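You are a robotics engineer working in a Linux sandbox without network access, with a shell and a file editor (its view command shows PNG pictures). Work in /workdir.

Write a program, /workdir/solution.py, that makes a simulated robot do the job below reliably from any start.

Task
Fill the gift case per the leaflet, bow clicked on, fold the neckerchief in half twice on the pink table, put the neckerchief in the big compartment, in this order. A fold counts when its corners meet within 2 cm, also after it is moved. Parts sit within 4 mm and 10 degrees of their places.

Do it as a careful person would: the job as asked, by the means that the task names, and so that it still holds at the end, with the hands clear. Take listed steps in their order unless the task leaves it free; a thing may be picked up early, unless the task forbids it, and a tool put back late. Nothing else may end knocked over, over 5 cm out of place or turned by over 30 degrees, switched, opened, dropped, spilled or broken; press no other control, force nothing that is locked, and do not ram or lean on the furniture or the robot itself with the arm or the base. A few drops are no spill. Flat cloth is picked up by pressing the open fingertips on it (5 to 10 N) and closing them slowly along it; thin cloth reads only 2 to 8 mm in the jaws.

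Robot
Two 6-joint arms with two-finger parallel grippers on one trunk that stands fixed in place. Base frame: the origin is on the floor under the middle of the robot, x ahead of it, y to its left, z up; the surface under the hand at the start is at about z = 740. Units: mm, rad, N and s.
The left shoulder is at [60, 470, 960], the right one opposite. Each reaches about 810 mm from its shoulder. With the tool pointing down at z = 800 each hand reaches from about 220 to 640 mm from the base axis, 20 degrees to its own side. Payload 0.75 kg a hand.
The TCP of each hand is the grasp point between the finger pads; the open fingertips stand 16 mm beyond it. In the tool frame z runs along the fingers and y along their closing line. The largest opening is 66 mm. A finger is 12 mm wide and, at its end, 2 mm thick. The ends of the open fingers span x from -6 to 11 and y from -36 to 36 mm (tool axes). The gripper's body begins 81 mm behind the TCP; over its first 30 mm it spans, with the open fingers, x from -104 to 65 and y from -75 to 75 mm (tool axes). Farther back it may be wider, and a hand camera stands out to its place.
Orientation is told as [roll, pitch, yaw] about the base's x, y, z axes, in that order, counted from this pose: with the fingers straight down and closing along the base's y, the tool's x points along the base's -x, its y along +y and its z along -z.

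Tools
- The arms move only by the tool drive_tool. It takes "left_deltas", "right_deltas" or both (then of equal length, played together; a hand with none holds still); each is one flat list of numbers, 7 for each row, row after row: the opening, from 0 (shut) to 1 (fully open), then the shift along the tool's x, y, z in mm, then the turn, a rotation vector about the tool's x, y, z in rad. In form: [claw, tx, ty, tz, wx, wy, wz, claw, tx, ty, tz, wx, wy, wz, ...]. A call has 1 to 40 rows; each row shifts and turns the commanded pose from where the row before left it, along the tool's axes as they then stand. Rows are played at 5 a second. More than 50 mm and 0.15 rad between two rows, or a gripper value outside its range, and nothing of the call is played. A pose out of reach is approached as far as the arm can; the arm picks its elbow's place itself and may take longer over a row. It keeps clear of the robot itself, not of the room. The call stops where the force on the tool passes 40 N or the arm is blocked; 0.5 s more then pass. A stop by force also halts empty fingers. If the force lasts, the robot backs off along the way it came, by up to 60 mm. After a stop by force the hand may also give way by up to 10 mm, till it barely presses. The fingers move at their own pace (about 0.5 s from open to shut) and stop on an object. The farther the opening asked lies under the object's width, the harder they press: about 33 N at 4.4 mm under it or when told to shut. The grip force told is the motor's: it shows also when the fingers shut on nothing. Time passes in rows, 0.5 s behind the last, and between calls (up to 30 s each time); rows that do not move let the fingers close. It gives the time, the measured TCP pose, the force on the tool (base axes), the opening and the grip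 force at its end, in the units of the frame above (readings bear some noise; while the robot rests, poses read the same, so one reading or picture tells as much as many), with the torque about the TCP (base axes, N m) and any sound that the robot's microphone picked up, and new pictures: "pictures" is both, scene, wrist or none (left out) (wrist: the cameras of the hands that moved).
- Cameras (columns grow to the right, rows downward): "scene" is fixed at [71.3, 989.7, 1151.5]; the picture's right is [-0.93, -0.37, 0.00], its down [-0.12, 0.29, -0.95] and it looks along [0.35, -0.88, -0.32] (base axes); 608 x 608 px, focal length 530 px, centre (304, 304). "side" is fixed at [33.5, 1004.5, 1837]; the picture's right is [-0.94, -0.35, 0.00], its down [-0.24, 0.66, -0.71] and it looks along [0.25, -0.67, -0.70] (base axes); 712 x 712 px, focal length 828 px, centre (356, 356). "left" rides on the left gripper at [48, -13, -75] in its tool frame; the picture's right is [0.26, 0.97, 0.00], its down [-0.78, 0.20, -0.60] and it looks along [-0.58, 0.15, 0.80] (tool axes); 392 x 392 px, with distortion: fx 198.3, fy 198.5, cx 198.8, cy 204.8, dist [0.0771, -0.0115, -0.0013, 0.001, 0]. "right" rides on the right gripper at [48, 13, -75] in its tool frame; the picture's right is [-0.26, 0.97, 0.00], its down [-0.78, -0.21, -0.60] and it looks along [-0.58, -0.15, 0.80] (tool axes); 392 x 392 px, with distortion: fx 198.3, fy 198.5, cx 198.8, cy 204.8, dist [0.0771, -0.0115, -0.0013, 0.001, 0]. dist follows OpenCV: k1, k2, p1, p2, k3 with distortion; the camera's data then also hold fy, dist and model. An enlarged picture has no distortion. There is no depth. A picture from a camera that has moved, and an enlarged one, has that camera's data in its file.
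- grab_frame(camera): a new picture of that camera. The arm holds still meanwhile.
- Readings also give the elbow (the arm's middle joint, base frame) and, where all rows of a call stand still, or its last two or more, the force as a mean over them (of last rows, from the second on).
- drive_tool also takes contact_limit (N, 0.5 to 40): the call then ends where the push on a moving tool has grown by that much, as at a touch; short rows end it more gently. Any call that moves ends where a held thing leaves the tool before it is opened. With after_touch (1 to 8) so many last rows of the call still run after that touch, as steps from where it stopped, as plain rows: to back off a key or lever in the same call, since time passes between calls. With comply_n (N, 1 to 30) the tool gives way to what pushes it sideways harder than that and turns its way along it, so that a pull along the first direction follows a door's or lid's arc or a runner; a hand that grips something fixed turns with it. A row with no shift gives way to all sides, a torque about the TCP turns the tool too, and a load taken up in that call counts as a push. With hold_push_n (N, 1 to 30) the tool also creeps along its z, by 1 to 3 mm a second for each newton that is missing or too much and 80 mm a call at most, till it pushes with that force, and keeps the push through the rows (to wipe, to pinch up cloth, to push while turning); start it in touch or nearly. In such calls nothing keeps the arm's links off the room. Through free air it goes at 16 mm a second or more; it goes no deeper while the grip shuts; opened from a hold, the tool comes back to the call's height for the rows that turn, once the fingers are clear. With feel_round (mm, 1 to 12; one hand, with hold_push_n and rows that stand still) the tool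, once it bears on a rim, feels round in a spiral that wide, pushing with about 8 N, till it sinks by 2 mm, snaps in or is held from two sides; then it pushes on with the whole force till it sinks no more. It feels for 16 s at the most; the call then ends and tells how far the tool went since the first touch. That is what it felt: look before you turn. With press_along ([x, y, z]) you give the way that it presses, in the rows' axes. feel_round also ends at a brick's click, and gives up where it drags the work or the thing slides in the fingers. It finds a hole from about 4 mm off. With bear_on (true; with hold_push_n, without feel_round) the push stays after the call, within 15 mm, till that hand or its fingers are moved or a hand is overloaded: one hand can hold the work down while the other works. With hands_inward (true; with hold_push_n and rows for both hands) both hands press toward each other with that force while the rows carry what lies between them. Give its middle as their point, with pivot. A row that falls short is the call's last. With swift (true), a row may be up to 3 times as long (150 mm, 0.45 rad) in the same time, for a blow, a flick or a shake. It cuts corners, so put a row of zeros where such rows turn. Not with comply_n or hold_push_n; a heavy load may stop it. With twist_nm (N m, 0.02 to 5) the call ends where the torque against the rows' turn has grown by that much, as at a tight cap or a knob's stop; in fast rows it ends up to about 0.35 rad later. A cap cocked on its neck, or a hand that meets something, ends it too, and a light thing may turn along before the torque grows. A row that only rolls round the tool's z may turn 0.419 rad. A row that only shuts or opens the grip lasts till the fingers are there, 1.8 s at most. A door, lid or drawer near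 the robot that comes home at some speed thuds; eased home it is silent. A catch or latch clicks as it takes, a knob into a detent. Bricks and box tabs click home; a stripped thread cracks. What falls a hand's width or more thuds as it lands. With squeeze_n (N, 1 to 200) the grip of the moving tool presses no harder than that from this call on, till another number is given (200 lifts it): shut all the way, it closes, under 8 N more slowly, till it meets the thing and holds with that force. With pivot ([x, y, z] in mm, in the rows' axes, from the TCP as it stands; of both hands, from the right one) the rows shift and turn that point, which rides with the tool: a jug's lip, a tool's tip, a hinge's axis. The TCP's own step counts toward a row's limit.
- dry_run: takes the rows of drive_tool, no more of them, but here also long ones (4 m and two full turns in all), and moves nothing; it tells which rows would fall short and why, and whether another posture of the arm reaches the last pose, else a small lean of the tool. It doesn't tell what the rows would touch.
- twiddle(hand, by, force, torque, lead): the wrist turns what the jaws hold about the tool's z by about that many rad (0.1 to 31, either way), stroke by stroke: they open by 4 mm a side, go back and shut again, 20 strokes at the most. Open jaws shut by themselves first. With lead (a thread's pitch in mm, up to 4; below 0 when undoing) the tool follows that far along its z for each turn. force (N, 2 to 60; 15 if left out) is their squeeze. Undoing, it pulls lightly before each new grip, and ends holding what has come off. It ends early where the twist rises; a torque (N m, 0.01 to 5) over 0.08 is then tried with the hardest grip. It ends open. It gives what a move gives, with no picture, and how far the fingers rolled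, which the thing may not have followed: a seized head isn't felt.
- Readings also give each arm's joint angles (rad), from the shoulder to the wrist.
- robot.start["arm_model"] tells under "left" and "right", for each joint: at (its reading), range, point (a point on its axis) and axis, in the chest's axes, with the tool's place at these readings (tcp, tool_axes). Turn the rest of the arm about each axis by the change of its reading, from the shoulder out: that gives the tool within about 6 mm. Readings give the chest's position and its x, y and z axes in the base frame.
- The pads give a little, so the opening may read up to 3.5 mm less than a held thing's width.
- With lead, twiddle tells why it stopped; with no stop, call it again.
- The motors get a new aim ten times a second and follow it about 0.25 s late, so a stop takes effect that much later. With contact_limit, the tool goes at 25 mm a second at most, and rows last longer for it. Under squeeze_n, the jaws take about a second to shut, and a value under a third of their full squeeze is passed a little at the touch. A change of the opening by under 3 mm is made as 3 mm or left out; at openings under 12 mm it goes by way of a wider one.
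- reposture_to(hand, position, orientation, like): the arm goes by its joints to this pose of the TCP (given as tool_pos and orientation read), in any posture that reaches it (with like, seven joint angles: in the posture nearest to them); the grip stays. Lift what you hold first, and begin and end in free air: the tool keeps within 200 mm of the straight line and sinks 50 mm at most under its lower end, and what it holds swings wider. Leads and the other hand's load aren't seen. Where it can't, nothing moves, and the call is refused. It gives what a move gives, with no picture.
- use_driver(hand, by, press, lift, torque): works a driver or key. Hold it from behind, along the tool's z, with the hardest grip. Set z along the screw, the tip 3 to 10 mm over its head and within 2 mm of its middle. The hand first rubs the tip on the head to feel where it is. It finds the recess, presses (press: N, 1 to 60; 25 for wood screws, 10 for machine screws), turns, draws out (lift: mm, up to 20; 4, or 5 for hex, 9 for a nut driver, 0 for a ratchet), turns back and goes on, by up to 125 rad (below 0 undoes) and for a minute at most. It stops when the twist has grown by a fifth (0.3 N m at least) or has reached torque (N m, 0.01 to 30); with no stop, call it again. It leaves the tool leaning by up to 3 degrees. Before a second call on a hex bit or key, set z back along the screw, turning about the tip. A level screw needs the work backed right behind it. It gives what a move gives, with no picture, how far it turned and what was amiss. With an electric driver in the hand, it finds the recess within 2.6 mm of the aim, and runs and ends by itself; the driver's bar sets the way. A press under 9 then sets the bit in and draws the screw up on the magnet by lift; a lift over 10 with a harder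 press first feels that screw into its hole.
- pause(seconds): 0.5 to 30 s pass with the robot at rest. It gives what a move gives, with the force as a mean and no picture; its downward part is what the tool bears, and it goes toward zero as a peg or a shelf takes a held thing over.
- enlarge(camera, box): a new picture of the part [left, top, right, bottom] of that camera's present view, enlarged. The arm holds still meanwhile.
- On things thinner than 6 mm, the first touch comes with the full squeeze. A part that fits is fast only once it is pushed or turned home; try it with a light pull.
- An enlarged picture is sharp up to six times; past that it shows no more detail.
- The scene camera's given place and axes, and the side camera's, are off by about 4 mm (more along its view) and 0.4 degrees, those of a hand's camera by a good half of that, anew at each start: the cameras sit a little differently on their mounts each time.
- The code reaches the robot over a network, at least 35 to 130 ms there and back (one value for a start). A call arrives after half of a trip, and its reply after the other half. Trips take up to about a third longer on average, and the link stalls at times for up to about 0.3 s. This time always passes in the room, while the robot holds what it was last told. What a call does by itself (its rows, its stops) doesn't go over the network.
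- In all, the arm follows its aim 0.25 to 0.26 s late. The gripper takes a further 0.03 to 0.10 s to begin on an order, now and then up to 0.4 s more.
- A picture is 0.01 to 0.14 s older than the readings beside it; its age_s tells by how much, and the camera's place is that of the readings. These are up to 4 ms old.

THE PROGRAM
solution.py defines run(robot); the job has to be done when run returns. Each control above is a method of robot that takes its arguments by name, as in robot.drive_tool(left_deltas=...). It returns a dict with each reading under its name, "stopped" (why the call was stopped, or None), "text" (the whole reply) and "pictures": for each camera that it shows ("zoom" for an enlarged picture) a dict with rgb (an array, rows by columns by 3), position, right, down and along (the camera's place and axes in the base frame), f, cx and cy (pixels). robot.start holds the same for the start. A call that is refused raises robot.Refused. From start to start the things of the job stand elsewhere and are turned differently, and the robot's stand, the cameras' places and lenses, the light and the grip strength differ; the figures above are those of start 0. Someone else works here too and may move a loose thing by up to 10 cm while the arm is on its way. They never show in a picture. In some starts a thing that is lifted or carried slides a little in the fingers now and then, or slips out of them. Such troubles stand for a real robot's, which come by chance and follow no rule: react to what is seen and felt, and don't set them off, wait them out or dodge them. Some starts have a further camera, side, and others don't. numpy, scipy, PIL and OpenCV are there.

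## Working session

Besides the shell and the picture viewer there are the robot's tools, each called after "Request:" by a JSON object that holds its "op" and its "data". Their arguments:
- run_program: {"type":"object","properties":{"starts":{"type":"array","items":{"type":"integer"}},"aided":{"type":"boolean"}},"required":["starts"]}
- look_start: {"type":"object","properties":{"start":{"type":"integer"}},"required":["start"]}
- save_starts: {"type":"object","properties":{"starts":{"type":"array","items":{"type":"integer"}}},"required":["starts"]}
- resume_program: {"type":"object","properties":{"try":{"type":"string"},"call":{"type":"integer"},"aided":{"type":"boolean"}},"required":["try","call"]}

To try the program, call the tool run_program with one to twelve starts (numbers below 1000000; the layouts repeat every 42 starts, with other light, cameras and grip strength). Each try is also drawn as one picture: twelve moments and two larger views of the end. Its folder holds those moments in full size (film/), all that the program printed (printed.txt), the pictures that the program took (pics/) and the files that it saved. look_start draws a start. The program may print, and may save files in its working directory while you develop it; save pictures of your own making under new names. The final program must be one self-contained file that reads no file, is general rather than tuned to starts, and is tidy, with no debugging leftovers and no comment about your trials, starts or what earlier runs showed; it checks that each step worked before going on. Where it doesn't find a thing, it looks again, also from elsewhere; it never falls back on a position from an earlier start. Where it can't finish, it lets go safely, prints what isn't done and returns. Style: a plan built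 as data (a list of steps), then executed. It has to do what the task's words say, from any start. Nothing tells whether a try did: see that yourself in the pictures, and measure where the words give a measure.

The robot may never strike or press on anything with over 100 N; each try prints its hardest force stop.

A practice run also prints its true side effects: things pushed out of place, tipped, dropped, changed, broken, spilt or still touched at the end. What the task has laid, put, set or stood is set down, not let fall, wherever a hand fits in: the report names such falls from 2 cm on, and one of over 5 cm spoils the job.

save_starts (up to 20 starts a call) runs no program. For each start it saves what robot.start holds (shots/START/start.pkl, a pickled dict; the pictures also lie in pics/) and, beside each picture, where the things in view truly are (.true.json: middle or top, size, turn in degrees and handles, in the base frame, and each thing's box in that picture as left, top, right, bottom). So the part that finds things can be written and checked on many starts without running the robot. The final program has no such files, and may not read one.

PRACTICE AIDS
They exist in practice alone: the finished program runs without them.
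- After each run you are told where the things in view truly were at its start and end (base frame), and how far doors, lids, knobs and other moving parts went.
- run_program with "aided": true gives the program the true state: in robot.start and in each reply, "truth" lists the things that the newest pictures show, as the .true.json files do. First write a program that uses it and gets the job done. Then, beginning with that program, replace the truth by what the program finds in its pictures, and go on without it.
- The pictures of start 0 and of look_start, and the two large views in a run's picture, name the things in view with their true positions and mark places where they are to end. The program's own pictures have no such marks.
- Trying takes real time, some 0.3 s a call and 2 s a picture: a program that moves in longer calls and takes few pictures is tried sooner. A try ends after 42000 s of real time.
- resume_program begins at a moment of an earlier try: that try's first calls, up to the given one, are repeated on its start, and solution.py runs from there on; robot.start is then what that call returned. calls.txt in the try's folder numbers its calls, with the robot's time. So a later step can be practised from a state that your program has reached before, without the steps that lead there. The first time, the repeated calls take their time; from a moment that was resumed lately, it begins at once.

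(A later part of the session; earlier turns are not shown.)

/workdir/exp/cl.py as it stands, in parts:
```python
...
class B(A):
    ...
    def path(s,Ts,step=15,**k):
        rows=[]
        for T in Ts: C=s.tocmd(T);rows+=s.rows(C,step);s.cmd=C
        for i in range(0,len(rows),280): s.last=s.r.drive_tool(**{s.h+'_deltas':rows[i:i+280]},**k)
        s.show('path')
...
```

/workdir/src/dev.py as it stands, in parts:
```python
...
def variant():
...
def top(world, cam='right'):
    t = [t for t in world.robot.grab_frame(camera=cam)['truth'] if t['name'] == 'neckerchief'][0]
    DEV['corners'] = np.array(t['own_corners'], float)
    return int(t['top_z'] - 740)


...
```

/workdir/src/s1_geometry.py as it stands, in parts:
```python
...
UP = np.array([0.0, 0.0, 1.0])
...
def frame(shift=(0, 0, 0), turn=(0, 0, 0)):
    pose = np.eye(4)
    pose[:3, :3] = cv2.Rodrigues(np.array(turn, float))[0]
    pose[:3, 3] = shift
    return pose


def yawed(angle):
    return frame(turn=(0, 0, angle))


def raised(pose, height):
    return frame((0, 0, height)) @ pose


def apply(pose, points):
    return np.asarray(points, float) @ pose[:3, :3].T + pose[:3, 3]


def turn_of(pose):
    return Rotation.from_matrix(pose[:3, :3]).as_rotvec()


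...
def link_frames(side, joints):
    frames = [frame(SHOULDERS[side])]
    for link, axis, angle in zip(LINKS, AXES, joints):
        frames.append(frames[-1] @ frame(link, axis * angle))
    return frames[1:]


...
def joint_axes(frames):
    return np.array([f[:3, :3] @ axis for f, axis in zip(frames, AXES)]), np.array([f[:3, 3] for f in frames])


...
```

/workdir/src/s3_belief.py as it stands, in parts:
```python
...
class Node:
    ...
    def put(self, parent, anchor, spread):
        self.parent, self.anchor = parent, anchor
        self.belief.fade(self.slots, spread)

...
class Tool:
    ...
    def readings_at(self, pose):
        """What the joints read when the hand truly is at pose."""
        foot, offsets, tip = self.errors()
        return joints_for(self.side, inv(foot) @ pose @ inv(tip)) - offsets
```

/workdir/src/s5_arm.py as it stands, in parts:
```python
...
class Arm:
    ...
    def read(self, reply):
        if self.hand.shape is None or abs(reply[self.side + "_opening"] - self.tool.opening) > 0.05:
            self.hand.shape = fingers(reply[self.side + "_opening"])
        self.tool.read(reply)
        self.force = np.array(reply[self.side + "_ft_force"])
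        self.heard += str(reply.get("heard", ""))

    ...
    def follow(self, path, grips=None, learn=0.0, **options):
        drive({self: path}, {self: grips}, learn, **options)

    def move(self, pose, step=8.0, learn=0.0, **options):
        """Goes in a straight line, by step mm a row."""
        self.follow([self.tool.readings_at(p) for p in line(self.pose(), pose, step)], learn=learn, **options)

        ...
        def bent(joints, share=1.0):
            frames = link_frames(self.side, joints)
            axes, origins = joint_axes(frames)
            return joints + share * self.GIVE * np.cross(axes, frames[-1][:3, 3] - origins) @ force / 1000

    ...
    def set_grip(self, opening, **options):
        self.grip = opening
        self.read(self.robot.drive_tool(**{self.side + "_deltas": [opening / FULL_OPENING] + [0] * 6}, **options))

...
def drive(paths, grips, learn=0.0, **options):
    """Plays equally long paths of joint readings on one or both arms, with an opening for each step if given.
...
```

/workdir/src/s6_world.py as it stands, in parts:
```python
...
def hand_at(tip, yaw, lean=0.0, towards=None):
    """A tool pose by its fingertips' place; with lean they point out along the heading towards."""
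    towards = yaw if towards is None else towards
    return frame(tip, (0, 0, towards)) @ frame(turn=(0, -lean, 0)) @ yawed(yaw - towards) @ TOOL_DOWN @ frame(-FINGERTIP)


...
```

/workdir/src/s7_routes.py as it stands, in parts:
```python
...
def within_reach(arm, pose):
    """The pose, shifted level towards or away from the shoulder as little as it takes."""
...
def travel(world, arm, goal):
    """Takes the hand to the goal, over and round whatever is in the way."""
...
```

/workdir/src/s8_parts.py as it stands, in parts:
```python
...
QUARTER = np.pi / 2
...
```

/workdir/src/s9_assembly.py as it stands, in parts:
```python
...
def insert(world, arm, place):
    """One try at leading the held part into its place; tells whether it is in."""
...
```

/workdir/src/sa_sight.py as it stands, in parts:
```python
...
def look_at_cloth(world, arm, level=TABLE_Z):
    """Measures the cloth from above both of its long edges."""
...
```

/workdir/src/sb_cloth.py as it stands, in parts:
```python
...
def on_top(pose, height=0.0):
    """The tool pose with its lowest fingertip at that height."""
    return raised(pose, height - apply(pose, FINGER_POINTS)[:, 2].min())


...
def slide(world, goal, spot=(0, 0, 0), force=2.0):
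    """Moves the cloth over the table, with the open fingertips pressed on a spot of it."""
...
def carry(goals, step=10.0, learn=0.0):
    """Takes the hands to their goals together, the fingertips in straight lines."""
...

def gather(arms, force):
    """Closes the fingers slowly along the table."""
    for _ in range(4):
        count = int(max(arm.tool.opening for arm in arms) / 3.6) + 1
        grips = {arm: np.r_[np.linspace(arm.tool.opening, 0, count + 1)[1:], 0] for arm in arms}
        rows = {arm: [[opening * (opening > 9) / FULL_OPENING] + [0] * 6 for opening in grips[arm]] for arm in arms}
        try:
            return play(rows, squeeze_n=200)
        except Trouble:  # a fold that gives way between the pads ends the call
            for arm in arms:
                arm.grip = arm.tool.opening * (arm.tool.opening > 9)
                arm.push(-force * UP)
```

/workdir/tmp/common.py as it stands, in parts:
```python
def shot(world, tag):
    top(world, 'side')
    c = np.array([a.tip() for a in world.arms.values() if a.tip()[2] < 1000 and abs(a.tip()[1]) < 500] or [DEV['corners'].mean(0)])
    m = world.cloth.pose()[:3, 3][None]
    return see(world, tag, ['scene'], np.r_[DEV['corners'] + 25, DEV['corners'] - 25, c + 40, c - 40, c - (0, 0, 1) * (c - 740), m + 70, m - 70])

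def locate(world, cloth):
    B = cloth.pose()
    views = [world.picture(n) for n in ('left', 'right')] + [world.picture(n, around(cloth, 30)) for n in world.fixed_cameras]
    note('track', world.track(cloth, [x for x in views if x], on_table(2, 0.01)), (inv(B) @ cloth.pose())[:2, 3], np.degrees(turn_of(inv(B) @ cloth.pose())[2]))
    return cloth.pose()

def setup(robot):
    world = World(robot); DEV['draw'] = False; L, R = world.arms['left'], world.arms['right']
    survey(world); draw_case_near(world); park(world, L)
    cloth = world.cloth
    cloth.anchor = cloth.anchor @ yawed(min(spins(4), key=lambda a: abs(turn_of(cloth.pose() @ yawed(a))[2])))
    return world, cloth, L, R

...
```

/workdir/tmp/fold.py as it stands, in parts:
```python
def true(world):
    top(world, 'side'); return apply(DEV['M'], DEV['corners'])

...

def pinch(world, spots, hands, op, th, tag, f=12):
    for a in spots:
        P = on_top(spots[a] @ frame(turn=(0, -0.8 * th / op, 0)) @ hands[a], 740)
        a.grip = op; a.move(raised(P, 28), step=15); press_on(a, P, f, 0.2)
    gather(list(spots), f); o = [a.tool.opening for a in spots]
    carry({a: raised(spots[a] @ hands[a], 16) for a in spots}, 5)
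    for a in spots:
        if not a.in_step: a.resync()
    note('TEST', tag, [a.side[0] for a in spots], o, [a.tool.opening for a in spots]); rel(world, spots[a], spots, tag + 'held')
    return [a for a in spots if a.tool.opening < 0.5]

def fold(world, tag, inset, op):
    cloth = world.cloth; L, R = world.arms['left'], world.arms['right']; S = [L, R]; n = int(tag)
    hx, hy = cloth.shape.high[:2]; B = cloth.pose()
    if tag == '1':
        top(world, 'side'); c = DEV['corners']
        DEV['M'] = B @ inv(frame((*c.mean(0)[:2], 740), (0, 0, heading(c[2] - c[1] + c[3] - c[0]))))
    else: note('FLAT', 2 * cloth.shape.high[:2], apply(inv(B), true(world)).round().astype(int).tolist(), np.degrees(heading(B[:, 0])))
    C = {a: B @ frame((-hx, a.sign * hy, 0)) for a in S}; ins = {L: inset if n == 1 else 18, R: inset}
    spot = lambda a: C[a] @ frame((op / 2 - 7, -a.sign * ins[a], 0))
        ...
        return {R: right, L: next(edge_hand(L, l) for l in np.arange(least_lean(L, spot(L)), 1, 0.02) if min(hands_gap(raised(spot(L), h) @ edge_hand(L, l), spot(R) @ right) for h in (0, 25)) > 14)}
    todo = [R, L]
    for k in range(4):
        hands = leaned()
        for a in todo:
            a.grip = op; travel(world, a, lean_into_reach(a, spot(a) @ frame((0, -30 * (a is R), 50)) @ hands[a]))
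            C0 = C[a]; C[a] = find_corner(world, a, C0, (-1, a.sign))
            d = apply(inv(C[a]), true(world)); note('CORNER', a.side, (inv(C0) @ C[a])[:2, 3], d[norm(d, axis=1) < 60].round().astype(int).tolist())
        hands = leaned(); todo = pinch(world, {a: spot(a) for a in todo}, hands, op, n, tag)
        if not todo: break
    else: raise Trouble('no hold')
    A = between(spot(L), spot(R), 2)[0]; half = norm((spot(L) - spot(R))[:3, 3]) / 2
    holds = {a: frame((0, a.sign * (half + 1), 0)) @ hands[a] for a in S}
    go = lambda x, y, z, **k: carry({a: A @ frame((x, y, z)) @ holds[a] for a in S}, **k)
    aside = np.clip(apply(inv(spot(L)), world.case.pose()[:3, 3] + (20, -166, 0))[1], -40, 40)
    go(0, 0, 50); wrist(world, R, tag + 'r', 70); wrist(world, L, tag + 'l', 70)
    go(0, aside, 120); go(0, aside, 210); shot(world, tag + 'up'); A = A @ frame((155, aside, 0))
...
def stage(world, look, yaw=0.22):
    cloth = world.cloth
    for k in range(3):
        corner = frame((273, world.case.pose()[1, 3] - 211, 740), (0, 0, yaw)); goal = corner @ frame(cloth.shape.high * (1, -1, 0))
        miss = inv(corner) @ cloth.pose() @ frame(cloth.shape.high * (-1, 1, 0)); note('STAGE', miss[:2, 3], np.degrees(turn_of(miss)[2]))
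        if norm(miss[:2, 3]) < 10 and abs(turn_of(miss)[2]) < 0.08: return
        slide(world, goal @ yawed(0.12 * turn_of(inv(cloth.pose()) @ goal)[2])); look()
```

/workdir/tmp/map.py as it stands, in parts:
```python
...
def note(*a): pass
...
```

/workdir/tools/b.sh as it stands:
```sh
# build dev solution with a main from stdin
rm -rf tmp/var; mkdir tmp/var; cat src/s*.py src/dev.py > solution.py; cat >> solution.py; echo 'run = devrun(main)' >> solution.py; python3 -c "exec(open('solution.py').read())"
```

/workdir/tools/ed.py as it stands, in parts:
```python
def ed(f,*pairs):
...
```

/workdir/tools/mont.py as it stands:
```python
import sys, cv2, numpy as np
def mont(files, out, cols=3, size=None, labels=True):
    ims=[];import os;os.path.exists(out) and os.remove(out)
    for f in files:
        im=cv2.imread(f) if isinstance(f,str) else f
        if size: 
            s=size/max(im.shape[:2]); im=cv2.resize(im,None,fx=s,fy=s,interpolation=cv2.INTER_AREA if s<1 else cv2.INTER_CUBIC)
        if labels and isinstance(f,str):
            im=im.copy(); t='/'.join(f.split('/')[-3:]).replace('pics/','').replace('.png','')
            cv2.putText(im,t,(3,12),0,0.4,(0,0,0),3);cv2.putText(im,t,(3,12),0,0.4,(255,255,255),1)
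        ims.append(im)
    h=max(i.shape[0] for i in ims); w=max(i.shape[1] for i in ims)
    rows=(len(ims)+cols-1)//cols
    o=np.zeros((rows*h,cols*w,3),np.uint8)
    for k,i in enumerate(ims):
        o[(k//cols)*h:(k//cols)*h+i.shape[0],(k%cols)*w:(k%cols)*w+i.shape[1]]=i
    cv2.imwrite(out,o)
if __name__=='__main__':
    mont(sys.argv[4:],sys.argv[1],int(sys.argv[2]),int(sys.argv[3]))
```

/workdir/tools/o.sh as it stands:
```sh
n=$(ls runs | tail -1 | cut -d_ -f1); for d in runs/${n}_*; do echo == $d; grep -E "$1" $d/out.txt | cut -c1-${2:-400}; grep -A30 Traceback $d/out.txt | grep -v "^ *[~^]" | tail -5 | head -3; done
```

```bash
cd /workdir && cat src/s9_assembly.py; sh tools/o.sh 'PARAM|REL|TEST|GAPS|END|FLAT|INCASE' 150
```

```text
# ---------------------------------------------------------------------------------------------
# Filling the case
# ---------------------------------------------------------------------------------------------

class Place:
    """Where a part belongs in the case, or rests in another holder.

    The way in leads through the given offsets from there, with the hand stirring by so many mm
    along x and y.
    """

    def __init__(self, middle, yaw, way, stir=(0, 0), clicks=False, holder=None):
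        self.local, self.way = frame(middle, (0, 0, yaw)), np.array(way, float)
        self.stir, self.clicks, self.holder, self.height = stir, clicks, holder, way[0][2] + 5

    def pose(self, world, offset=(0, 0, 0)):
        return (self.holder or world.case).pose() @ frame(offset) @ self.local

    def offsets(self):
        pace = 0.5 if any(self.stir) else 4.0
        steps = np.vstack([np.linspace(a, b, int((a - b)[2] / pace) + 2)[1:] for a, b in zip(self.way, self.way[1:])])
        angles = np.arange(len(steps) - 2)
        steps[:-2, :2] += np.c_[np.cos(angles), np.sin(angles)] * self.stir
        return steps


def strain(arm, pose, lift):
    """How awkward a pose is for the arm; infinite if it, or the pose so much higher, is out of reach."""
    lean = np.arccos(np.clip(-pose[2, 2], -1, 1))
    if lean > 1.25:
        return np.inf
    joints = arm.tool.readings_at(pose)
    margin = min((joints - JOINT_MIN).min(), (JOINT_MAX - joints).min())
    if margin < 0.04 or not arm.reaches(raised(pose, lift)):
        return np.inf
    return lean + 0.05 / margin + 0.08 * abs(joints[5]) + 0.1 * abs(joints[3])


def best_turn(room, kind, pose, grasp, opening, lift):
    """Of the tool poses that the part's symmetry allows for a grasp: (cost, pose) of the best."""
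    options = [pose @ yawed(angle) @ grasp for angle in spins(kind.symmetry)]
    best = np.inf, None
    for cost, option in sorted(((strain(room.arm, o, lift), o) for o in options), key=lambda entry: entry[0]):
        if cost >= best[0]:
            break
        gap = min(room.gap(apply(option, finger_points(opening)), 15), room.arm_gap(option) - 6)
        if gap > 1 and cost + 2 / gap < best[0]:
            best = cost + 2 / gap, option
    return best


def plan_grasp(world, part, start, goal, lift):
    """The best (cost, arm, tool pose) to take a part at start so that it can be set down at goal."""
    kind, best = part.kind, (np.inf, None, None)
    for arm in world.arms.values():
        room = Room(world, arm, [part], parked=True)
        for (x, z), tilt in itertools.product(kind.grips, np.radians(sorted(range(-150, 151, 5), key=abs))):
            grasp = frame((x, 0, z), (0, tilt, 0)) @ TOOL_DOWN @ frame(-FINGERTIP)
            leans = [np.arccos(np.clip(-(pose @ grasp)[2, 2], -1, 1)) for pose in (start, goal) if pose[2, 2] > 0.9]
            if sum(leans) < best[0]:
                setting = best_turn(room, kind, goal, grasp, kind.width + 8, lift)[0]
                if setting < best[0]:
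                    taking, pose = best_turn(room, kind, start, grasp, kind.width + 18, 25)
                    if setting + taking < best[0]:
                        best = setting + taking, arm, pose
    return best


def around(node, margin):
    low, high = node.shape.low - margin, node.shape.high + margin
    return apply(node.pose(), block(*zip(low, high)))


def sight_landmarks(world, arm, views):
    """Brings the case, and with it the arm's calibration, up to date."""
    world.track(world.case, views, on_table(0.8, 0.006))
    for node in world.racks + [part for part in world.parts if part.place and part.kind in (LONG, SHORT)]:
        world.fit(views, node, 0.55)
    if not arm.held:
        world.fit([view for view in views if view.camera.name == arm.side], arm.hand, 0.55)


def check_loose_parts(world, views):
    """Finds those parts again that have been moved."""
    gone = [part for part in world.parts if part in world.things and not part.parent
            and world.fit(views, part, np.inf) < UNSEEN - 0.05]
    if gone:
        note("GONE", [part.name for part in gone])  # DEV
        world.things = [node for node in world.things if node not in gone]
        table = TableMap(views, world.scene()[2:])
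        for part in gone:
            find_part(world, part, table)


def take(world, part, goal, lift):
    """Picks the part up so that it can be set down at the goal; gives the arm that holds it."""
    kind = part.kind
    cost, arm, pose = plan_grasp(world, part, part.pose(), goal, lift)
    if arm is None:
        raise Trouble("no way to grasp it")
    note("take", part.name, arm.side, cost, np.degrees(joints_for(arm.side, pose)), np.degrees(np.arccos(-pose[2, 2])))  # DEV
    grasp = inv(part.pose()) @ pose
    make_way(world, arm)
    arm.grip = kind.width + 18
    above = apply(part.pose(), part.shape.points)[:, 2].max() + 14 - apply(pose, FINGERTIP)[2]
    travel(world, arm, within_reach(arm, raised(pose, TABLE_Z + 135 - pose[2, 3])))
    views = world.pictures(arm)
    sight_landmarks(world, arm, views)
    check_loose_parts(world, views)
    if part not in world.things or norm((part.pose() @ grasp - pose)[:3, 3]) > 8:
        raise Trouble("it has been moved")
    travel(world, arm, within_reach(arm, raised(pose, above)))
    views = world.pictures(arm, around(part, 25))
    sight_landmarks(world, arm, views)
    if not world.track(part, views, on_table(2, 0.05)):
        world.things.remove(part)
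        raise Trouble("it is not where it was")
    compare(world, [part.name])  # DEV
    if norm(turn_of(inv(pose) @ part.pose() @ grasp)) > 0.2 or norm((part.pose() @ grasp - pose)[:3, 3]) > 10:
        raise Trouble("it has been moved")
    pose = part.pose() @ grasp
    arm.settle(raised(pose, above - 9), 1.6)
    arm.settle(pose, 1.5, height=1.5)
    arm.set_grip(0, squeeze_n=kind.squeeze)
    note("gripped", arm.tool.opening)  # DEV
    if abs(arm.tool.opening - kind.width + 1) > 4.5 or arm.tool.opening < 0.3:
        raise Trouble("the fingers missed it")
    held = inv(grasp)
    held[[0, 2], 3] = (inv(arm.pose()) @ part.pose())[[0, 2], 3]
    part.put(arm.tool, held, kind.slip + (0.5, 0.25, 0.5, 0.013, 0.015, 0.013))
    part.place = None
    arm.held = part
    arm.move(raised(arm.pose(), 20))
    return arm


def sight_held(world, arm, place):
    """Measures the held part and its place together."""
    part = arm.held
    views = world.pictures(arm, np.r_[around(part, 5), apply(place.pose(world), centred(70, 70, 30))])
    sight_landmarks(world, arm, views)
    if arm.tool.opening < 0.3 or not world.track(part, views, part.kind.slip):
        raise Trouble("it is not in the hand")
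    note("held", world.belief.mean[part.slots] * [1, 1, 1, 57, 57, 57])  # DEV
    compare(world, [part.name])  # DEV


def misfit(world, part, place):
    """How far the part is off its place: (shift in the place's axes, angle)."""
    pose = inv(place.pose(world)) @ part.pose()
    turns = spins(120 if part.kind.symmetry > 8 else part.kind.symmetry)
    return pose[:3, 3], min(norm(turn_of(yawed(angle) @ pose)) for angle in turns)


def insert(world, arm, place):
    """One try at leading the held part into its place; tells whether it is in."""
    part, kind = arm.held, arm.held.kind
    pose = best_turn(Room(world, arm), kind, place.pose(world), inv(part.local()), kind.width + 8, place.height)[1]
    if pose is None:
        raise Trouble("its place is out of reach")
    spin = inv(place.pose(world)) @ pose @ part.local()

    def tool_at(*offset):
        return place.pose(world, offset) @ spin @ inv(part.local())

    def height():
        return misfit(world, part, place)[0][2]

    travel(world, arm, within_reach(arm, tool_at(0, 0, place.height + 6)))
    sight_held(world, arm, place)
    arm.settle(tool_at(*place.way[0]), point=part.local()[:3, 3])
    arm.heard = ""
    arm.follow([arm.tool.readings_at(tool_at(*offset)) for offset in place.offsets()])
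    note("entered", (arm.pose() - tool_at(*place.way[-1]))[:3, 3], arm.force)  # DEV
    entered = height() < place.way[-1, 2] + 4.5
    if entered:
        sight_held(world, arm, place)
        shift, angle = misfit(world, part, place)
        note("misfit", shift, np.degrees(angle))  # DEV
        if any(place.stir):
            entered = norm(shift[:2]) < 3 and shift[2] < place.way[-1, 2] + 5 and angle * part.shape.radius < 4
        else:
            arm.settle(tool_at(0, 0, 3), 1.0, part.local()[:3, 3])
    if entered:
        arm.move(tool_at(0, 0, -1.5), step=4)
        note("down", (arm.pose() - tool_at(0, 0, 0))[:3, 3], arm.force, arm.heard)  # DEV
        entered = height() < 4
    if place.clicks:
        for force in (10, 16, 22, 28, 34):
            if entered and not arm.heard:
                arm.push(-force * UP)
                note("push", force, height(), arm.force, arm.heard)  # DEV
        entered = bool(arm.heard)
        arm.move(raised(arm.pose(), 0.5))
    if not entered:
        note("RETRY", part.name)  # DEV
        arm.move(within_reach(arm, raised(arm.pose(), place.height - height())), step=5)
    return entered


def withdraw(arm, opening, height):
    """Opens the fingers and draws them straight up, till their tips are at that height."""
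    arm.set_grip(min(opening, FULL_OPENING))
    arm.move(within_reach(arm, raised(arm.pose(), max(0, height - apply(arm.pose(), FINGER_POINTS)[:, 2].min()))))


def seat(world, arm, place):
    """Sets the held part into the place, lets go and measures where it has ended."""
    part, spread = arm.held, (1.5, 1.5, 1.5, 0.02, 0.02, 0.02)
    if not any(insert(world, arm, place) for _ in range(5)):
        raise Trouble("it does not go in")
    part.put(None, part.pose(), spread)
    arm.held = None
    withdraw(arm, part.kind.width + 9, around(part, 0)[:, 2].max() + 15)
    views = world.pictures(arm, around(part, 30))
    sight_landmarks(world, arm, views)
    if not place.holder:
        part.put(world.case, inv(world.case.pose()) @ part.pose(), np.zeros(6))
    seen = world.track(part, views, spread)
    shift, angle = misfit(world, part, place)
    note("SEATED", part.name[:5], seen, shift, np.degrees(angle), "true", true_misfit(part, place))  # DEV
    if not seen:
        world.things.remove(part)
    elif not place.holder and norm(shift) < 3.3 and angle < 0.13:
        part.place = place


def resting_places(world, arm):
    """Free rack slots and spots on the table where the held part could be set down."""
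    part, room = arm.held, Room(world, arm, parked=True)
    for rack, pose in free_slots(world, part):
        yield Place(pose[:3, 3], 0, [(0, 0, 16), (0, 0, 5)], (1.5, 1.5), holder=rack)
    ground = world.add("table", None)
    circle = turned([(r, TABLE_Z + 14) for r in np.arange(0, part.shape.high[0] + 60, 15)])
    spots = block(np.arange(290, 560, 20), world.case.pose()[1, 3] + np.arange(-300, 460, 20), [0])
    for spot in sorted(spots, key=lambda spot: abs(norm((spot - SHOULDERS[arm.side])[:2]) - 430)):
        if room.gap(circle + spot) > 10:
            for yaw in spins(8, np.pi):
                yield Place(spot + (TABLE_Z - part.shape.low[2]) * UP, yaw, [(0, 0, 16), (0, 0, 9)], holder=ground)


def let_go(world):
    """Sets down what the hands hold, and takes them clear."""
    for arm in world.arms.values():
        part = arm.held
        if part and arm.tool.opening < max(0.3, part.kind.width - 6):
            world.things.remove(part)
            part = arm.held = None
        if part:
            room = Room(world, arm)
            for place in resting_places(world, arm):
                if best_turn(room, part.kind, place.pose(world), inv(part.local()), part.kind.width + 8, 30)[0] < 3:
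                    seat(world, arm, place)
                    break
        elif arm.tip()[2] < TABLE_Z + 105:
            withdraw(arm, arm.tool.opening + 10, TABLE_Z + 110)


def fit_part(world, kind, place):
    """Fetches a part of that kind and sets it into the place."""
    holder = next((arm for arm in world.arms.values() if arm.held), None)
    parts = [part for part in world.parts if part.kind is kind and not part.place]
    if not any(part in world.things for part in parts):
        search_for_parts(world)
    parts = [part for part in parts if part in world.things]
    if not parts:
        raise Trouble("it is not to be seen")
    part = holder.held if holder else min(parts, key=lambda part: norm(misfit(world, part, place)[0]))
    seat(world, holder or take(world, part, place.pose(world), place.height), place)
    if not part.place:
        raise Trouble("it does not sit right")


def draw_case_near(world):
    """Where the clip is at the very end of the arm's reach, pulls the case up to 3 cm nearer."""
    card, case = next(part for part in world.parts if part.kind is GREETING), world.case.pose()
    arm = min(world.arms.values(), key=lambda a: norm(card.pose()[:3, 3] - SHOULDERS[a.side]))
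    excess = norm((apply(case, (PIN_X, CLIP_Y, 0)) - arm.tool.mount.pose()[:3, 3])[:2]) - 655
    handle = np.array([-112, 103.5 * np.sign(SHOULDERS[arm.side][1]), 0])
    room, hull = Room(world, arm, [world.case], parked=True), surface_points(CASE, 15) + (0, 0, 10)
    pulls = [unit(handle) * length for length in (30, 24, 18, 12) if length < excess]
    pulls = [pull for pull in pulls if room.gap(apply(case, hull + pull)) > 7]
    grasp = hand_at(handle + (0, 0, 22), 0)
    if not pulls or not arm.reaches(case @ grasp) or room.gap(apply(case @ grasp, finger_points(24))) < 4:
        return
    make_way(world, arm)
    arm.grip = 24
    travel(world, arm, raised(case @ grasp, 30))
    arm.settle(raised(case @ grasp, 20), 2.0)
    arm.move(case @ grasp)
    arm.set_grip(0, squeeze_n=30)
    arm.move(case @ frame(pulls[0]) @ inv(case) @ arm.pose(), step=4)
    world.case.anchor = world.case.anchor @ frame(pulls[0])
    arm.set_grip(18)
    arm.move(raised(arm.pose(), 60))
    world.track(world.case, world.pictures(arm, around(world.case, 20)), on_table(4, 0.03))
    note("PULLED", inv(case) @ world.case.pose()[:, 3], true_misfit(card, PLAN[-1][2][1]))  # DEV
== runs/046_start1
85 PARAM (10, 50, 17, 44)
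140 TEST 1 ['r', 'l'] [2.3, 2.3] [1.8, 1.8]
140 REL 1held [[-2, -2, 10]] [[0, 3, -2]] tips 30 17
159 REL 1land [[-1, 2, -2], [10, 7, -9]] [[-1, -1, 10], [9, -12, -6]] tips 20 30
165 GAPS [325, 335, 5, 14, 330, 339] 17
165 END [[-3, 332, 1], [8, 7, 2], [-1, -3, 0], [-1, 337, 0]]
230 FLAT [327.  154.7] [[167, -59, 1], [-158, -76, 1], [-167, -67, 0], [171, -61, 0]] 12.69
267 TEST 2 ['r', 'l'] [2.1, 1.8] [1.8, 1.8]
267 REL 2held [[-5, -20, 6], [-3, -10, 2]] [] tips 24 26
289 REL 2land [] [[-5, -23, -9], [-12, -15, 5], [-5, -8, 2], [-4, -23, -10]] tips 17 30
296 GAPS [22, 22, 1, 8, 21, 21] 45
296 END [[-1, -6, 1], [19, 2, 9], [13, 7, 12], [0, -5, 0]]
359 GAPS [21, 17, 1, 6, 21, 17] 39
381 TEST 3 ['r'] [3.4] [2.6]
381 REL 3held [] tips 30
388 GAPS [24, 30, 2, 7, 24, 29] 85
398 GAPS [22, 33, 4, 11, 21, 32] 49
398 INCASE [[-28, -27, 6], [-20, -46, 16], [-14, -55, 18], [-24, -27, 6]]
== runs/046_start15
86 PARAM (21, 40, 21, 44)
140 TEST 1 ['r', 'l'] [1.9, 1.6] [1.6, 0.0]
140 REL 1held [[-3, -17, 0]] [[-4, 12, -18]] tips 30 24
161 TEST 1 ['l'] [1.9] [1.6]
161 REL 1held [[-1, 12, 4]] tips 20
181 REL 1land [[-1, 12, 5], [26, 21, -8]] [[-3, -18, -1], [10, -20, -7]] tips 3 30
188 GAPS [328, 332, 17, 4, 335, 339] 17
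188 END [[-1, 332, 4], [-2, 4, 1], [-2, 0, 0], [15, 339, 0]]
255 FLAT [329.  148.9] [[160, -66, 2], [-169, -77, 1], [-173, -77, 0], [167, -80, 0]] 13.29
294 TEST 2 ['r', 'l'] [1.9, 2.2] [1.9, 2.2]
294 REL 2held [[-8, -15, 2], [-3, -19, 0]] [] tips 13 18
316 REL 2land [] [[6, 0, -9], [-9, -15, 1], [-5, -18, -1], [8, -21, -10]] tips 12 28
323 GAPS [24, 20, 16, 10, 19, 14] 39
323 END [[-4, 17, 2], [13, 5, 15], [3, 2, 14], [2, 1, 0]]
392 GAPS [23, 20, 17, 8, 18, 14] 30
415 TEST 3 ['r'] [2.6] [2.2]
415 REL 3held [] tips 30
422 GAPS [27, 23, 20, 15, 19, 11] 73
433 GAPS [27, 23, 20, 10, 20, 13] 41
433 INCASE [[-14, -28, 8], [-31, -45, 21], [-34, -35, 19], [-34, -31, 6]]
== runs/046_start3
90 PARAM (10, 40, 21, 44)
157 TEST 1 ['r', 'l'] [1.8, 1.6] [1.8, 1.6]
157 REL 1held [[-2, -5, 0]] [[-1, 6, 1]] tips 30 15
178 REL 1land [[-2, 5, 1], [11, 6, -13]] [[-1, -5, 0], [10, -13, -6]] tips 17 30
186 GAPS [330, 338, 1, 11, 331, 339] 10
186 END [[-2, 335, 1], [-5, 4, 6], [1, -4, 0], [-1, 336, 0]]
251 FLAT [330.7 153.6] [[168, -72, 1], [-162, -68, 6], [-170, -75, 0], [169, -72, 0]] 13.65
294 TEST 2 ['r', 'l'] [1.8, 2.1] [1.8, 2.1]
294 REL 2held [[-14, -14, 13], [-3, -23, -1]] [] tips 21 24
316 REL 2land [] [[11, -15, -7], [-13, -13, 15], [-2, -23, 0], [10, -16, -8]] tips 20 25
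323 GAPS [30, 20, 1, 34, 31, 19] 25
323 END [[1, 4, 0], [24, 7, 20], [-10, -1, 17], [0, 3, 0]]
397 GAPS [30, 20, 2, 36, 31, 19] 24
419 TEST 3 ['r'] [2.1] [2.1]
419 REL 3held [] tips 30
427 GAPS [31, 17, 4, 36, 35, 18] 86
438 GAPS [35, 17, 5, 35, 40, 18] 37
438 INCASE [[-30, -37, 6], [-24, -71, 14], [-35, -38, 23], [-30, -32, 6]]
== runs/046_start7
82 PARAM (21, 32, 17, 44)
132 TEST 1 ['r', 'l'] [1.6, 1.8] [1.6, 1.8]
132 REL 1held [[-2, -16, 9]] [[-2, 15, 8]] tips 30 24
151 REL 1land [[-1, 16, 5], [11, 17, -9]] [[-2, -16, 9], [12, -24, -6]] tips 16 30
158 GAPS [328, 336, 8, 8, 332, 339] 16
158 END [[-3, 333, 7], [4, 4, 3], [1, -3, 0], [-1, 337, 0]]
222 FLAT [326.2 147.9] [[164, -78, 7], [-162, -77, 2], [-170, -73, 0], [169, -74, 0]] 11.74
265 TEST 2 ['r', 'l'] [1.9, 2.9] [1.9, 2.9]
265 REL 2held [[-3, -21, 2], [-2, -17, -1]] [] tips 17 19
286 REL 2land [] [[3, -22, -6], [-7, -19, 3], [-5, -16, 0], [8, -17, -9]] tips 15 30
293 GAPS [13, 13, 7, 6, 14, 11] 16
293 END [[-3, -2, 6], [7, 5, 12], [3, 9, 8], [-1, 3, 0]]
364 GAPS [15, 13, 8, 7, 15, 10] 17
387 TEST 3 ['r'] [1.8] [1.8]
387 REL 3held [] tips 30
395 GAPS [12, 48, 9, 58, 19, 47] 68
405 GAPS [14, 43, 6, 52, 15, 43] 37
405 INCASE [[-42, -71, 9], [-32, -76, 18], [-62, -33, 13], [-37, -68, 6]]
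```

```bash
cd /workdir && ls runs/046_start1 | tr '\n' ' ' && python3 tools/mont.py tmp/m.png 4 330 runs/046_start*/w*_1freer.jpg runs/046_start*/w*_2r.jpg runs/046_start*/w*_2freer.jpg runs/046_start*/c*_2free.jpg
```

```text
c05_1up.jpg c10_1over.jpg c13_1free.jpg c21_2up.jpg c26_2over.jpg c29_2free.jpg c33_3flat.jpg c34_3over.jpg c35_3free.jpg calls.txt film film.png log.pkl moves.pkl out.txt pics printed.txt s01.jpg s02.jpg s06.jpg s07.jpg s08.jpg s09.jpg s14.jpg s15.jpg s16.jpg s17.jpg s18.jpg s22.jpg s23.jpg s24.jpg s25.jpg s30.jpg s31.jpg s32.jpg shots.pkl solution.py w03_1r.jpg w04_1l.jpg w11_1freel.jpg w12_1freer.jpg w19_2r.jpg w20_2l.jpg w27_2freel.jpg w28_2freer.jpg 
```

View /workdir/tmp/m.png

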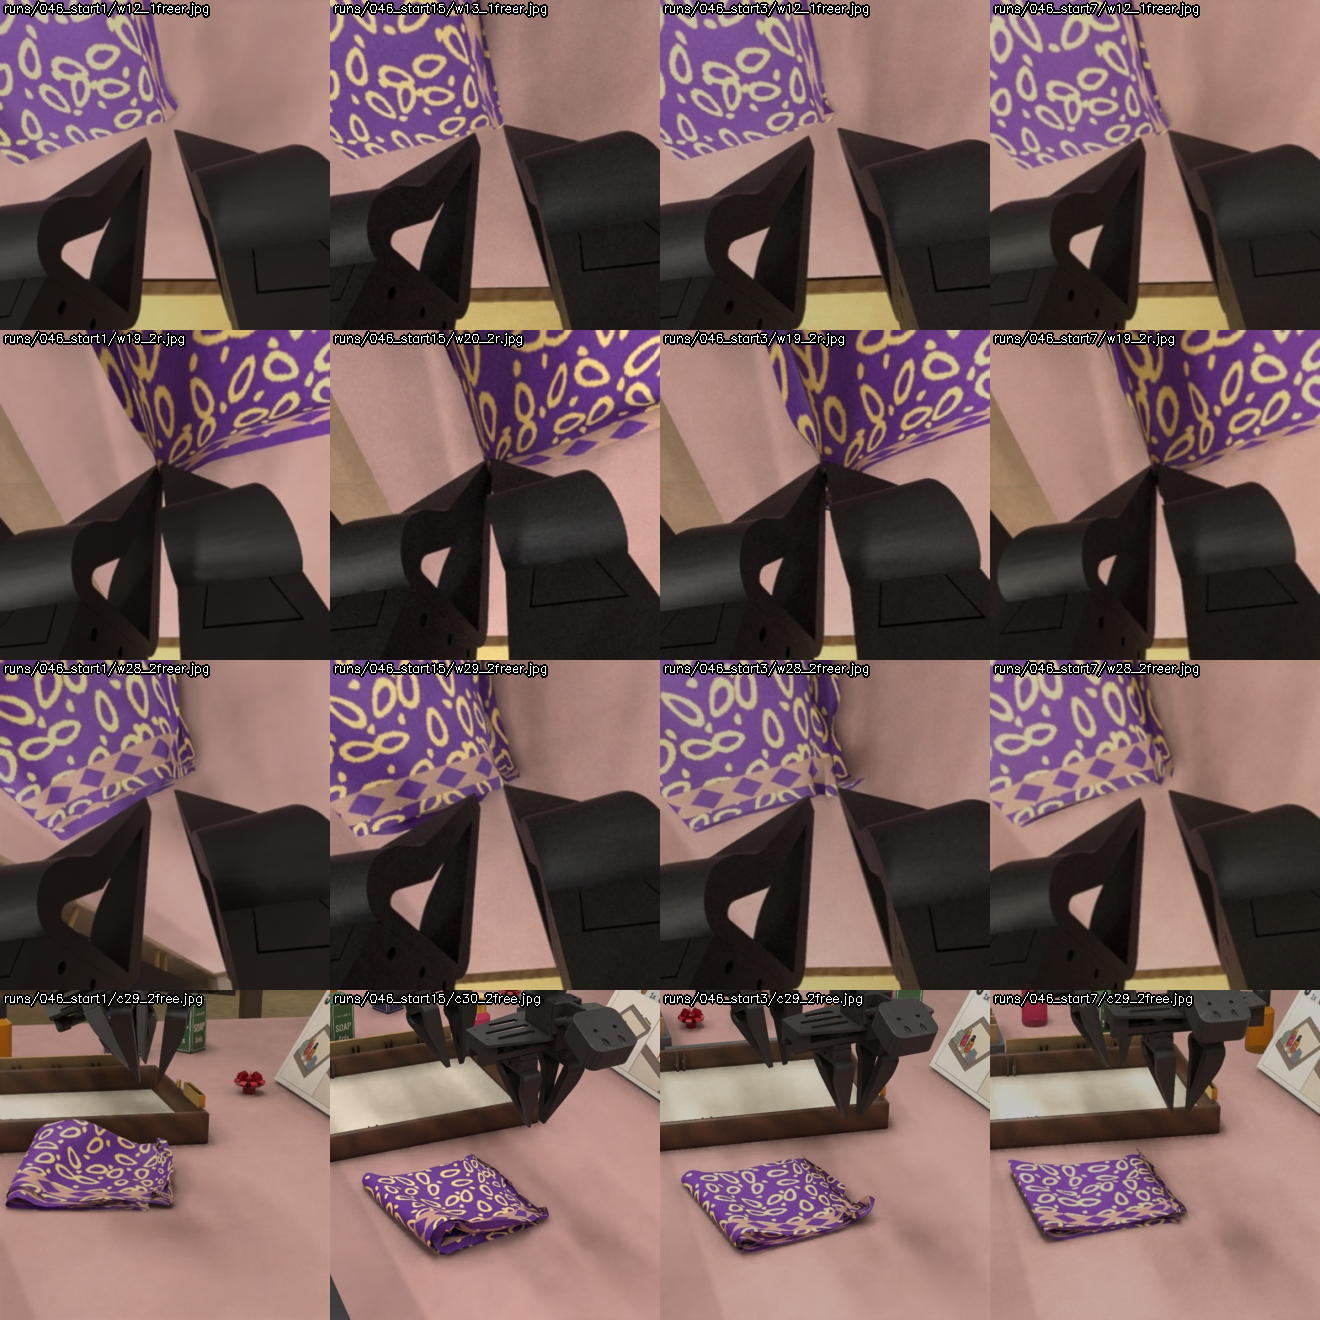

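```bash
cd /workdir && cat tools/ed.py && python3 - <<'E'
import sys; sys.path.insert(0,'tools')
from ed import ed
ed('s5', ('    def push(self, force, path=None):', '    def set_grip'), '''    def bent(self, joints, force):
        """The joint readings to aim at so that the hand, held at these, pushes with the force."""
        frames = link_frames(self.side, joints)
        axes, origins = joint_axes(frames)
        return joints + self.GIVE * np.cross(axes, frames[-1][:3, 3] - origins) @ force / 1000

    def push(self, force, path=None):
        """Pushes on what the hand touches with the given force, and keeps that up along the poses of a path."""
        if path is None:
            self.follow([self.bent(self.tool.joints, share * force) for share in (0.4, 0.7, 1, 1)])
        else:
            self.follow([self.bent(self.tool.readings_at(pose), force) for pose in path])

''')
E
sed -n 66,92p src/s5_arm.py; grep -E "STOP|touch" runs/046_start7/out.txt | cut -c1-200
```

```text
def ed(f,*pairs):
    import glob
    f=glob.glob(f'src/{f}*')[0];s=open(f).read()
    for a,b in zip(pairs[::2],pairs[1::2]):
        if isinstance(a,tuple):
            assert s.count(a[0])==1,(s.count(a[0]),a[0]);i=s.index(a[0]);j=s.index(a[1],i+1) if a[1] else len(s);s=s[:i]+b+s[j:]
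        else:
            assert s.count(a)==1,(s.count(a),a);s=s.replace(a,b)
    open(f,'w').write(s)

    def settle(self, pose, tolerance=1.2, point=FINGERTIP, height=4.5):
        """Lines the point of the tool up over its goal.  It sinks with each try, to keep the play on one side."""
        for attempt in range(5):
            goal = within_reach(self, raised(pose, height * (1 - attempt / 4)))
            self.move(goal, learn=0.5 if attempt else 0.75)
            miss = apply(self.pose(), point) - apply(goal, point)
            if norm(miss * (1, 1, 0.5)) < tolerance * (1 + attempt / 5):
                break
        note("settle", attempt, miss, turn_of(self.pose() @ inv(goal)) * 1e3)  # DEV

    def bent(self, joints, force):
        """The joint readings to aim at so that the hand, held at these, pushes with the force."""
        frames = link_frames(self.side, joints)
        axes, origins = joint_axes(frames)
        return joints + self.GIVE * np.cross(axes, frames[-1][:3, 3] - origins) @ force / 1000

    def push(self, force, path=None):
        """Pushes on what the hand touches with the given force, and keeps that up along the poses of a path."""
        if path is None:
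            self.follow([self.bent(self.tool.joints, share * force) for share in (0.4, 0.7, 1, 1)])
        else:
            self.follow([self.bent(self.tool.readings_at(pose), force) for pose in path])

    def set_grip(self, opening, **options):
        self.grip = opening
        self.read(self.robot.drive_tool(**{self.side + "_deltas": [opening / FULL_OPENING] + [0] * 6}, **options))
90 touch right [1.9 1.  1.6] [-0.5 -0.5  5.6] [-1.3 -1.1 10. ]
116 touch right [ 2.4 -0.2  0.8] [-5.2  5.8 -4.8] [-1.2  0.4 18.4]
122 touch left [ 0.9 -2.1  0.9] [-1.3 -8.  -0.5] [ 1.7 -1.8 15. ]
183 touch right [1.1 0.4 1.8] [-0.6 -3.2  4.8] [-1.4 -1.6  4.8]
211 touch right [ 1.8 -0.3  1.1] [-5.8  1.  -3.6] [-3.3 -1.3  8.7]
243 touch right [0.3 1.  0.7] [-2.7 -1.9  0.7] [-0.9 -1.6 17.2]
249 touch left [1.2 0.2 0.8] [-1.6 -4.2 -9.9] [ 0.2  0.  13.8]
251 STOP ['stopped in row 4 (right hand): the held thing left the tool; the commanded pose is now the measured one']
316 touch right [0.5 0.3 1.7] [-0.2  0.  -8.6] [ 0.4 -0.7  7.4]
352 touch right [1.8 0.8 1.6] [-3.8 -6.4 -2.3] [0.  0.  5.3]
378 touch right [1.  0.9 1.7] [-0.5 -2.9 -3. ] [1.5 0.6 6.6]
```

```bash
cd /workdir && python3 - <<'E'
import sys; sys.path.insert(0,'tools')
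from ed import ed
ed('sb', ('def gather(', None), '''def gather(ways, force):
    """Closes the fingers slowly along the table; each hand goes along its way by as much as a finger does."""
    starts = {arm: (arm.pose(), arm.tool.opening) for arm in ways}
    for _ in range(4):
        count = int(max(arm.tool.opening for arm in ways) / 3.6) + 1
        paths, grips = {}, {}
        for arm, (pose, widest) in starts.items():
            openings = np.r_[np.linspace(arm.tool.opening, 0, count + 1)[1:], 0]
            grips[arm] = openings * (openings > 9)
            paths[arm] = [arm.bent(arm.tool.readings_at(frame(ways[arm] * (widest - opening) / 2) @ pose), -force * UP)
                          for opening in openings]
        try:
            return drive(paths, grips, squeeze_n=200)
        except Trouble:  # a fold that gives way between the pads ends the call
            for arm in ways:
                arm.grip = arm.tool.opening * (arm.tool.opening > 9)
                arm.push(-force * UP)
''')
s=open('tmp/fold.py').read()
s=s.replace("tag, f=12):","tag, f=12, creep=0):").replace("gather(list(spots), f)","gather({a: creep * spots[a][:3, 0] for a in spots}, f)")
s=s.replace("def fold(world, tag, inset, op):","def fold(world, tag, inset, op, creep=0):").replace("hands, op, n, tag)","hands, op, n, tag, creep=creep)")
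s+='''
def packet(world, F):
    c = apply(inv(F), true(world)); return (c - c[0] * (1, 1, 0)).round().astype(int)[[3, 1, 2]].tolist()

def trial(world, name, op, creep, across=True, f=10):
    cloth = world.cloth; R = world.arms['right']; hx = cloth.shape.high[0]; B = cloth.pose(); before = packet(world, B)
    A = B @ frame((-hx + (op / 2 - 6 if across else 9), 0, 0)); holds = {R: on_top(hand_at((0, 0, 0), QUARTER if across else 0))}
    R.grip = op; travel(world, R, raised(A @ holds[R], 60)); pinch(world, {R: A}, holds, op, 3 * across, '3', f, creep)
    for x, z in ((-40, 62), (-90, 55), (-150, 12)): carry({R: A @ frame((x, 0, z)) @ holds[R]}, 10)
    o = R.tool.opening; R.set_grip(16); carry({R: A @ frame((-160, 0, 25)) @ holds[R]}); carry({R: A @ frame((-160, 0, 90)) @ holds[R]})
    shot(world, '3' + name); note('TRIAL', name, o, before, packet(world, B), top(world))
    cloth.put(None, B @ frame((-130, 0, 0)), np.zeros(6)); look_at_cloth(world, R)
'''
open('tmp/fold.py','w').write(s)
E
cat > tmp/main17.py <<'E'
def main(robot):
    v = variant(); world, cloth, L, R = setup(robot); p1, p2 = P = [((12, 32, 0), (15, 32, 0)), ((12, 26, 0), (15, 26, 0)), ((12, 32, 1), (15, 32, 1)), ((12, 24, 1), (15, 24, 1))][v]; note('PARAM', P)
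    def look():
        R.move(within_reach(R, raised(R.pose(), 150)), step=25); locate(world, cloth)
    stage(world, look)
    fold(world, '1', *p1)
    slide(world, frame((430, -270, 740)), (120, -15, 0)); look_at_cloth(world, R)
    stage(world, lambda: look_at_cloth(world, R))
    fold(world, '2', *p2)
    T = [('s22', 22, 0), ('par', 32, 0, False), ('c24', 24, 1), ('c38', 38, 1)]
    for k in range(4):
        G = frame((410, -400, 740), (0, 0, -QUARTER))
        slide(world, G @ yawed(0.1 * turn_of(inv(cloth.pose()) @ G)[2]), force=1); look_at_cloth(world, R)
        trial(world, *T[(v + k) % 4])
E
cat tmp/common.py tmp/fold.py tmp/main17.py | sh tools/b.sh
```

```text
(no output)
```

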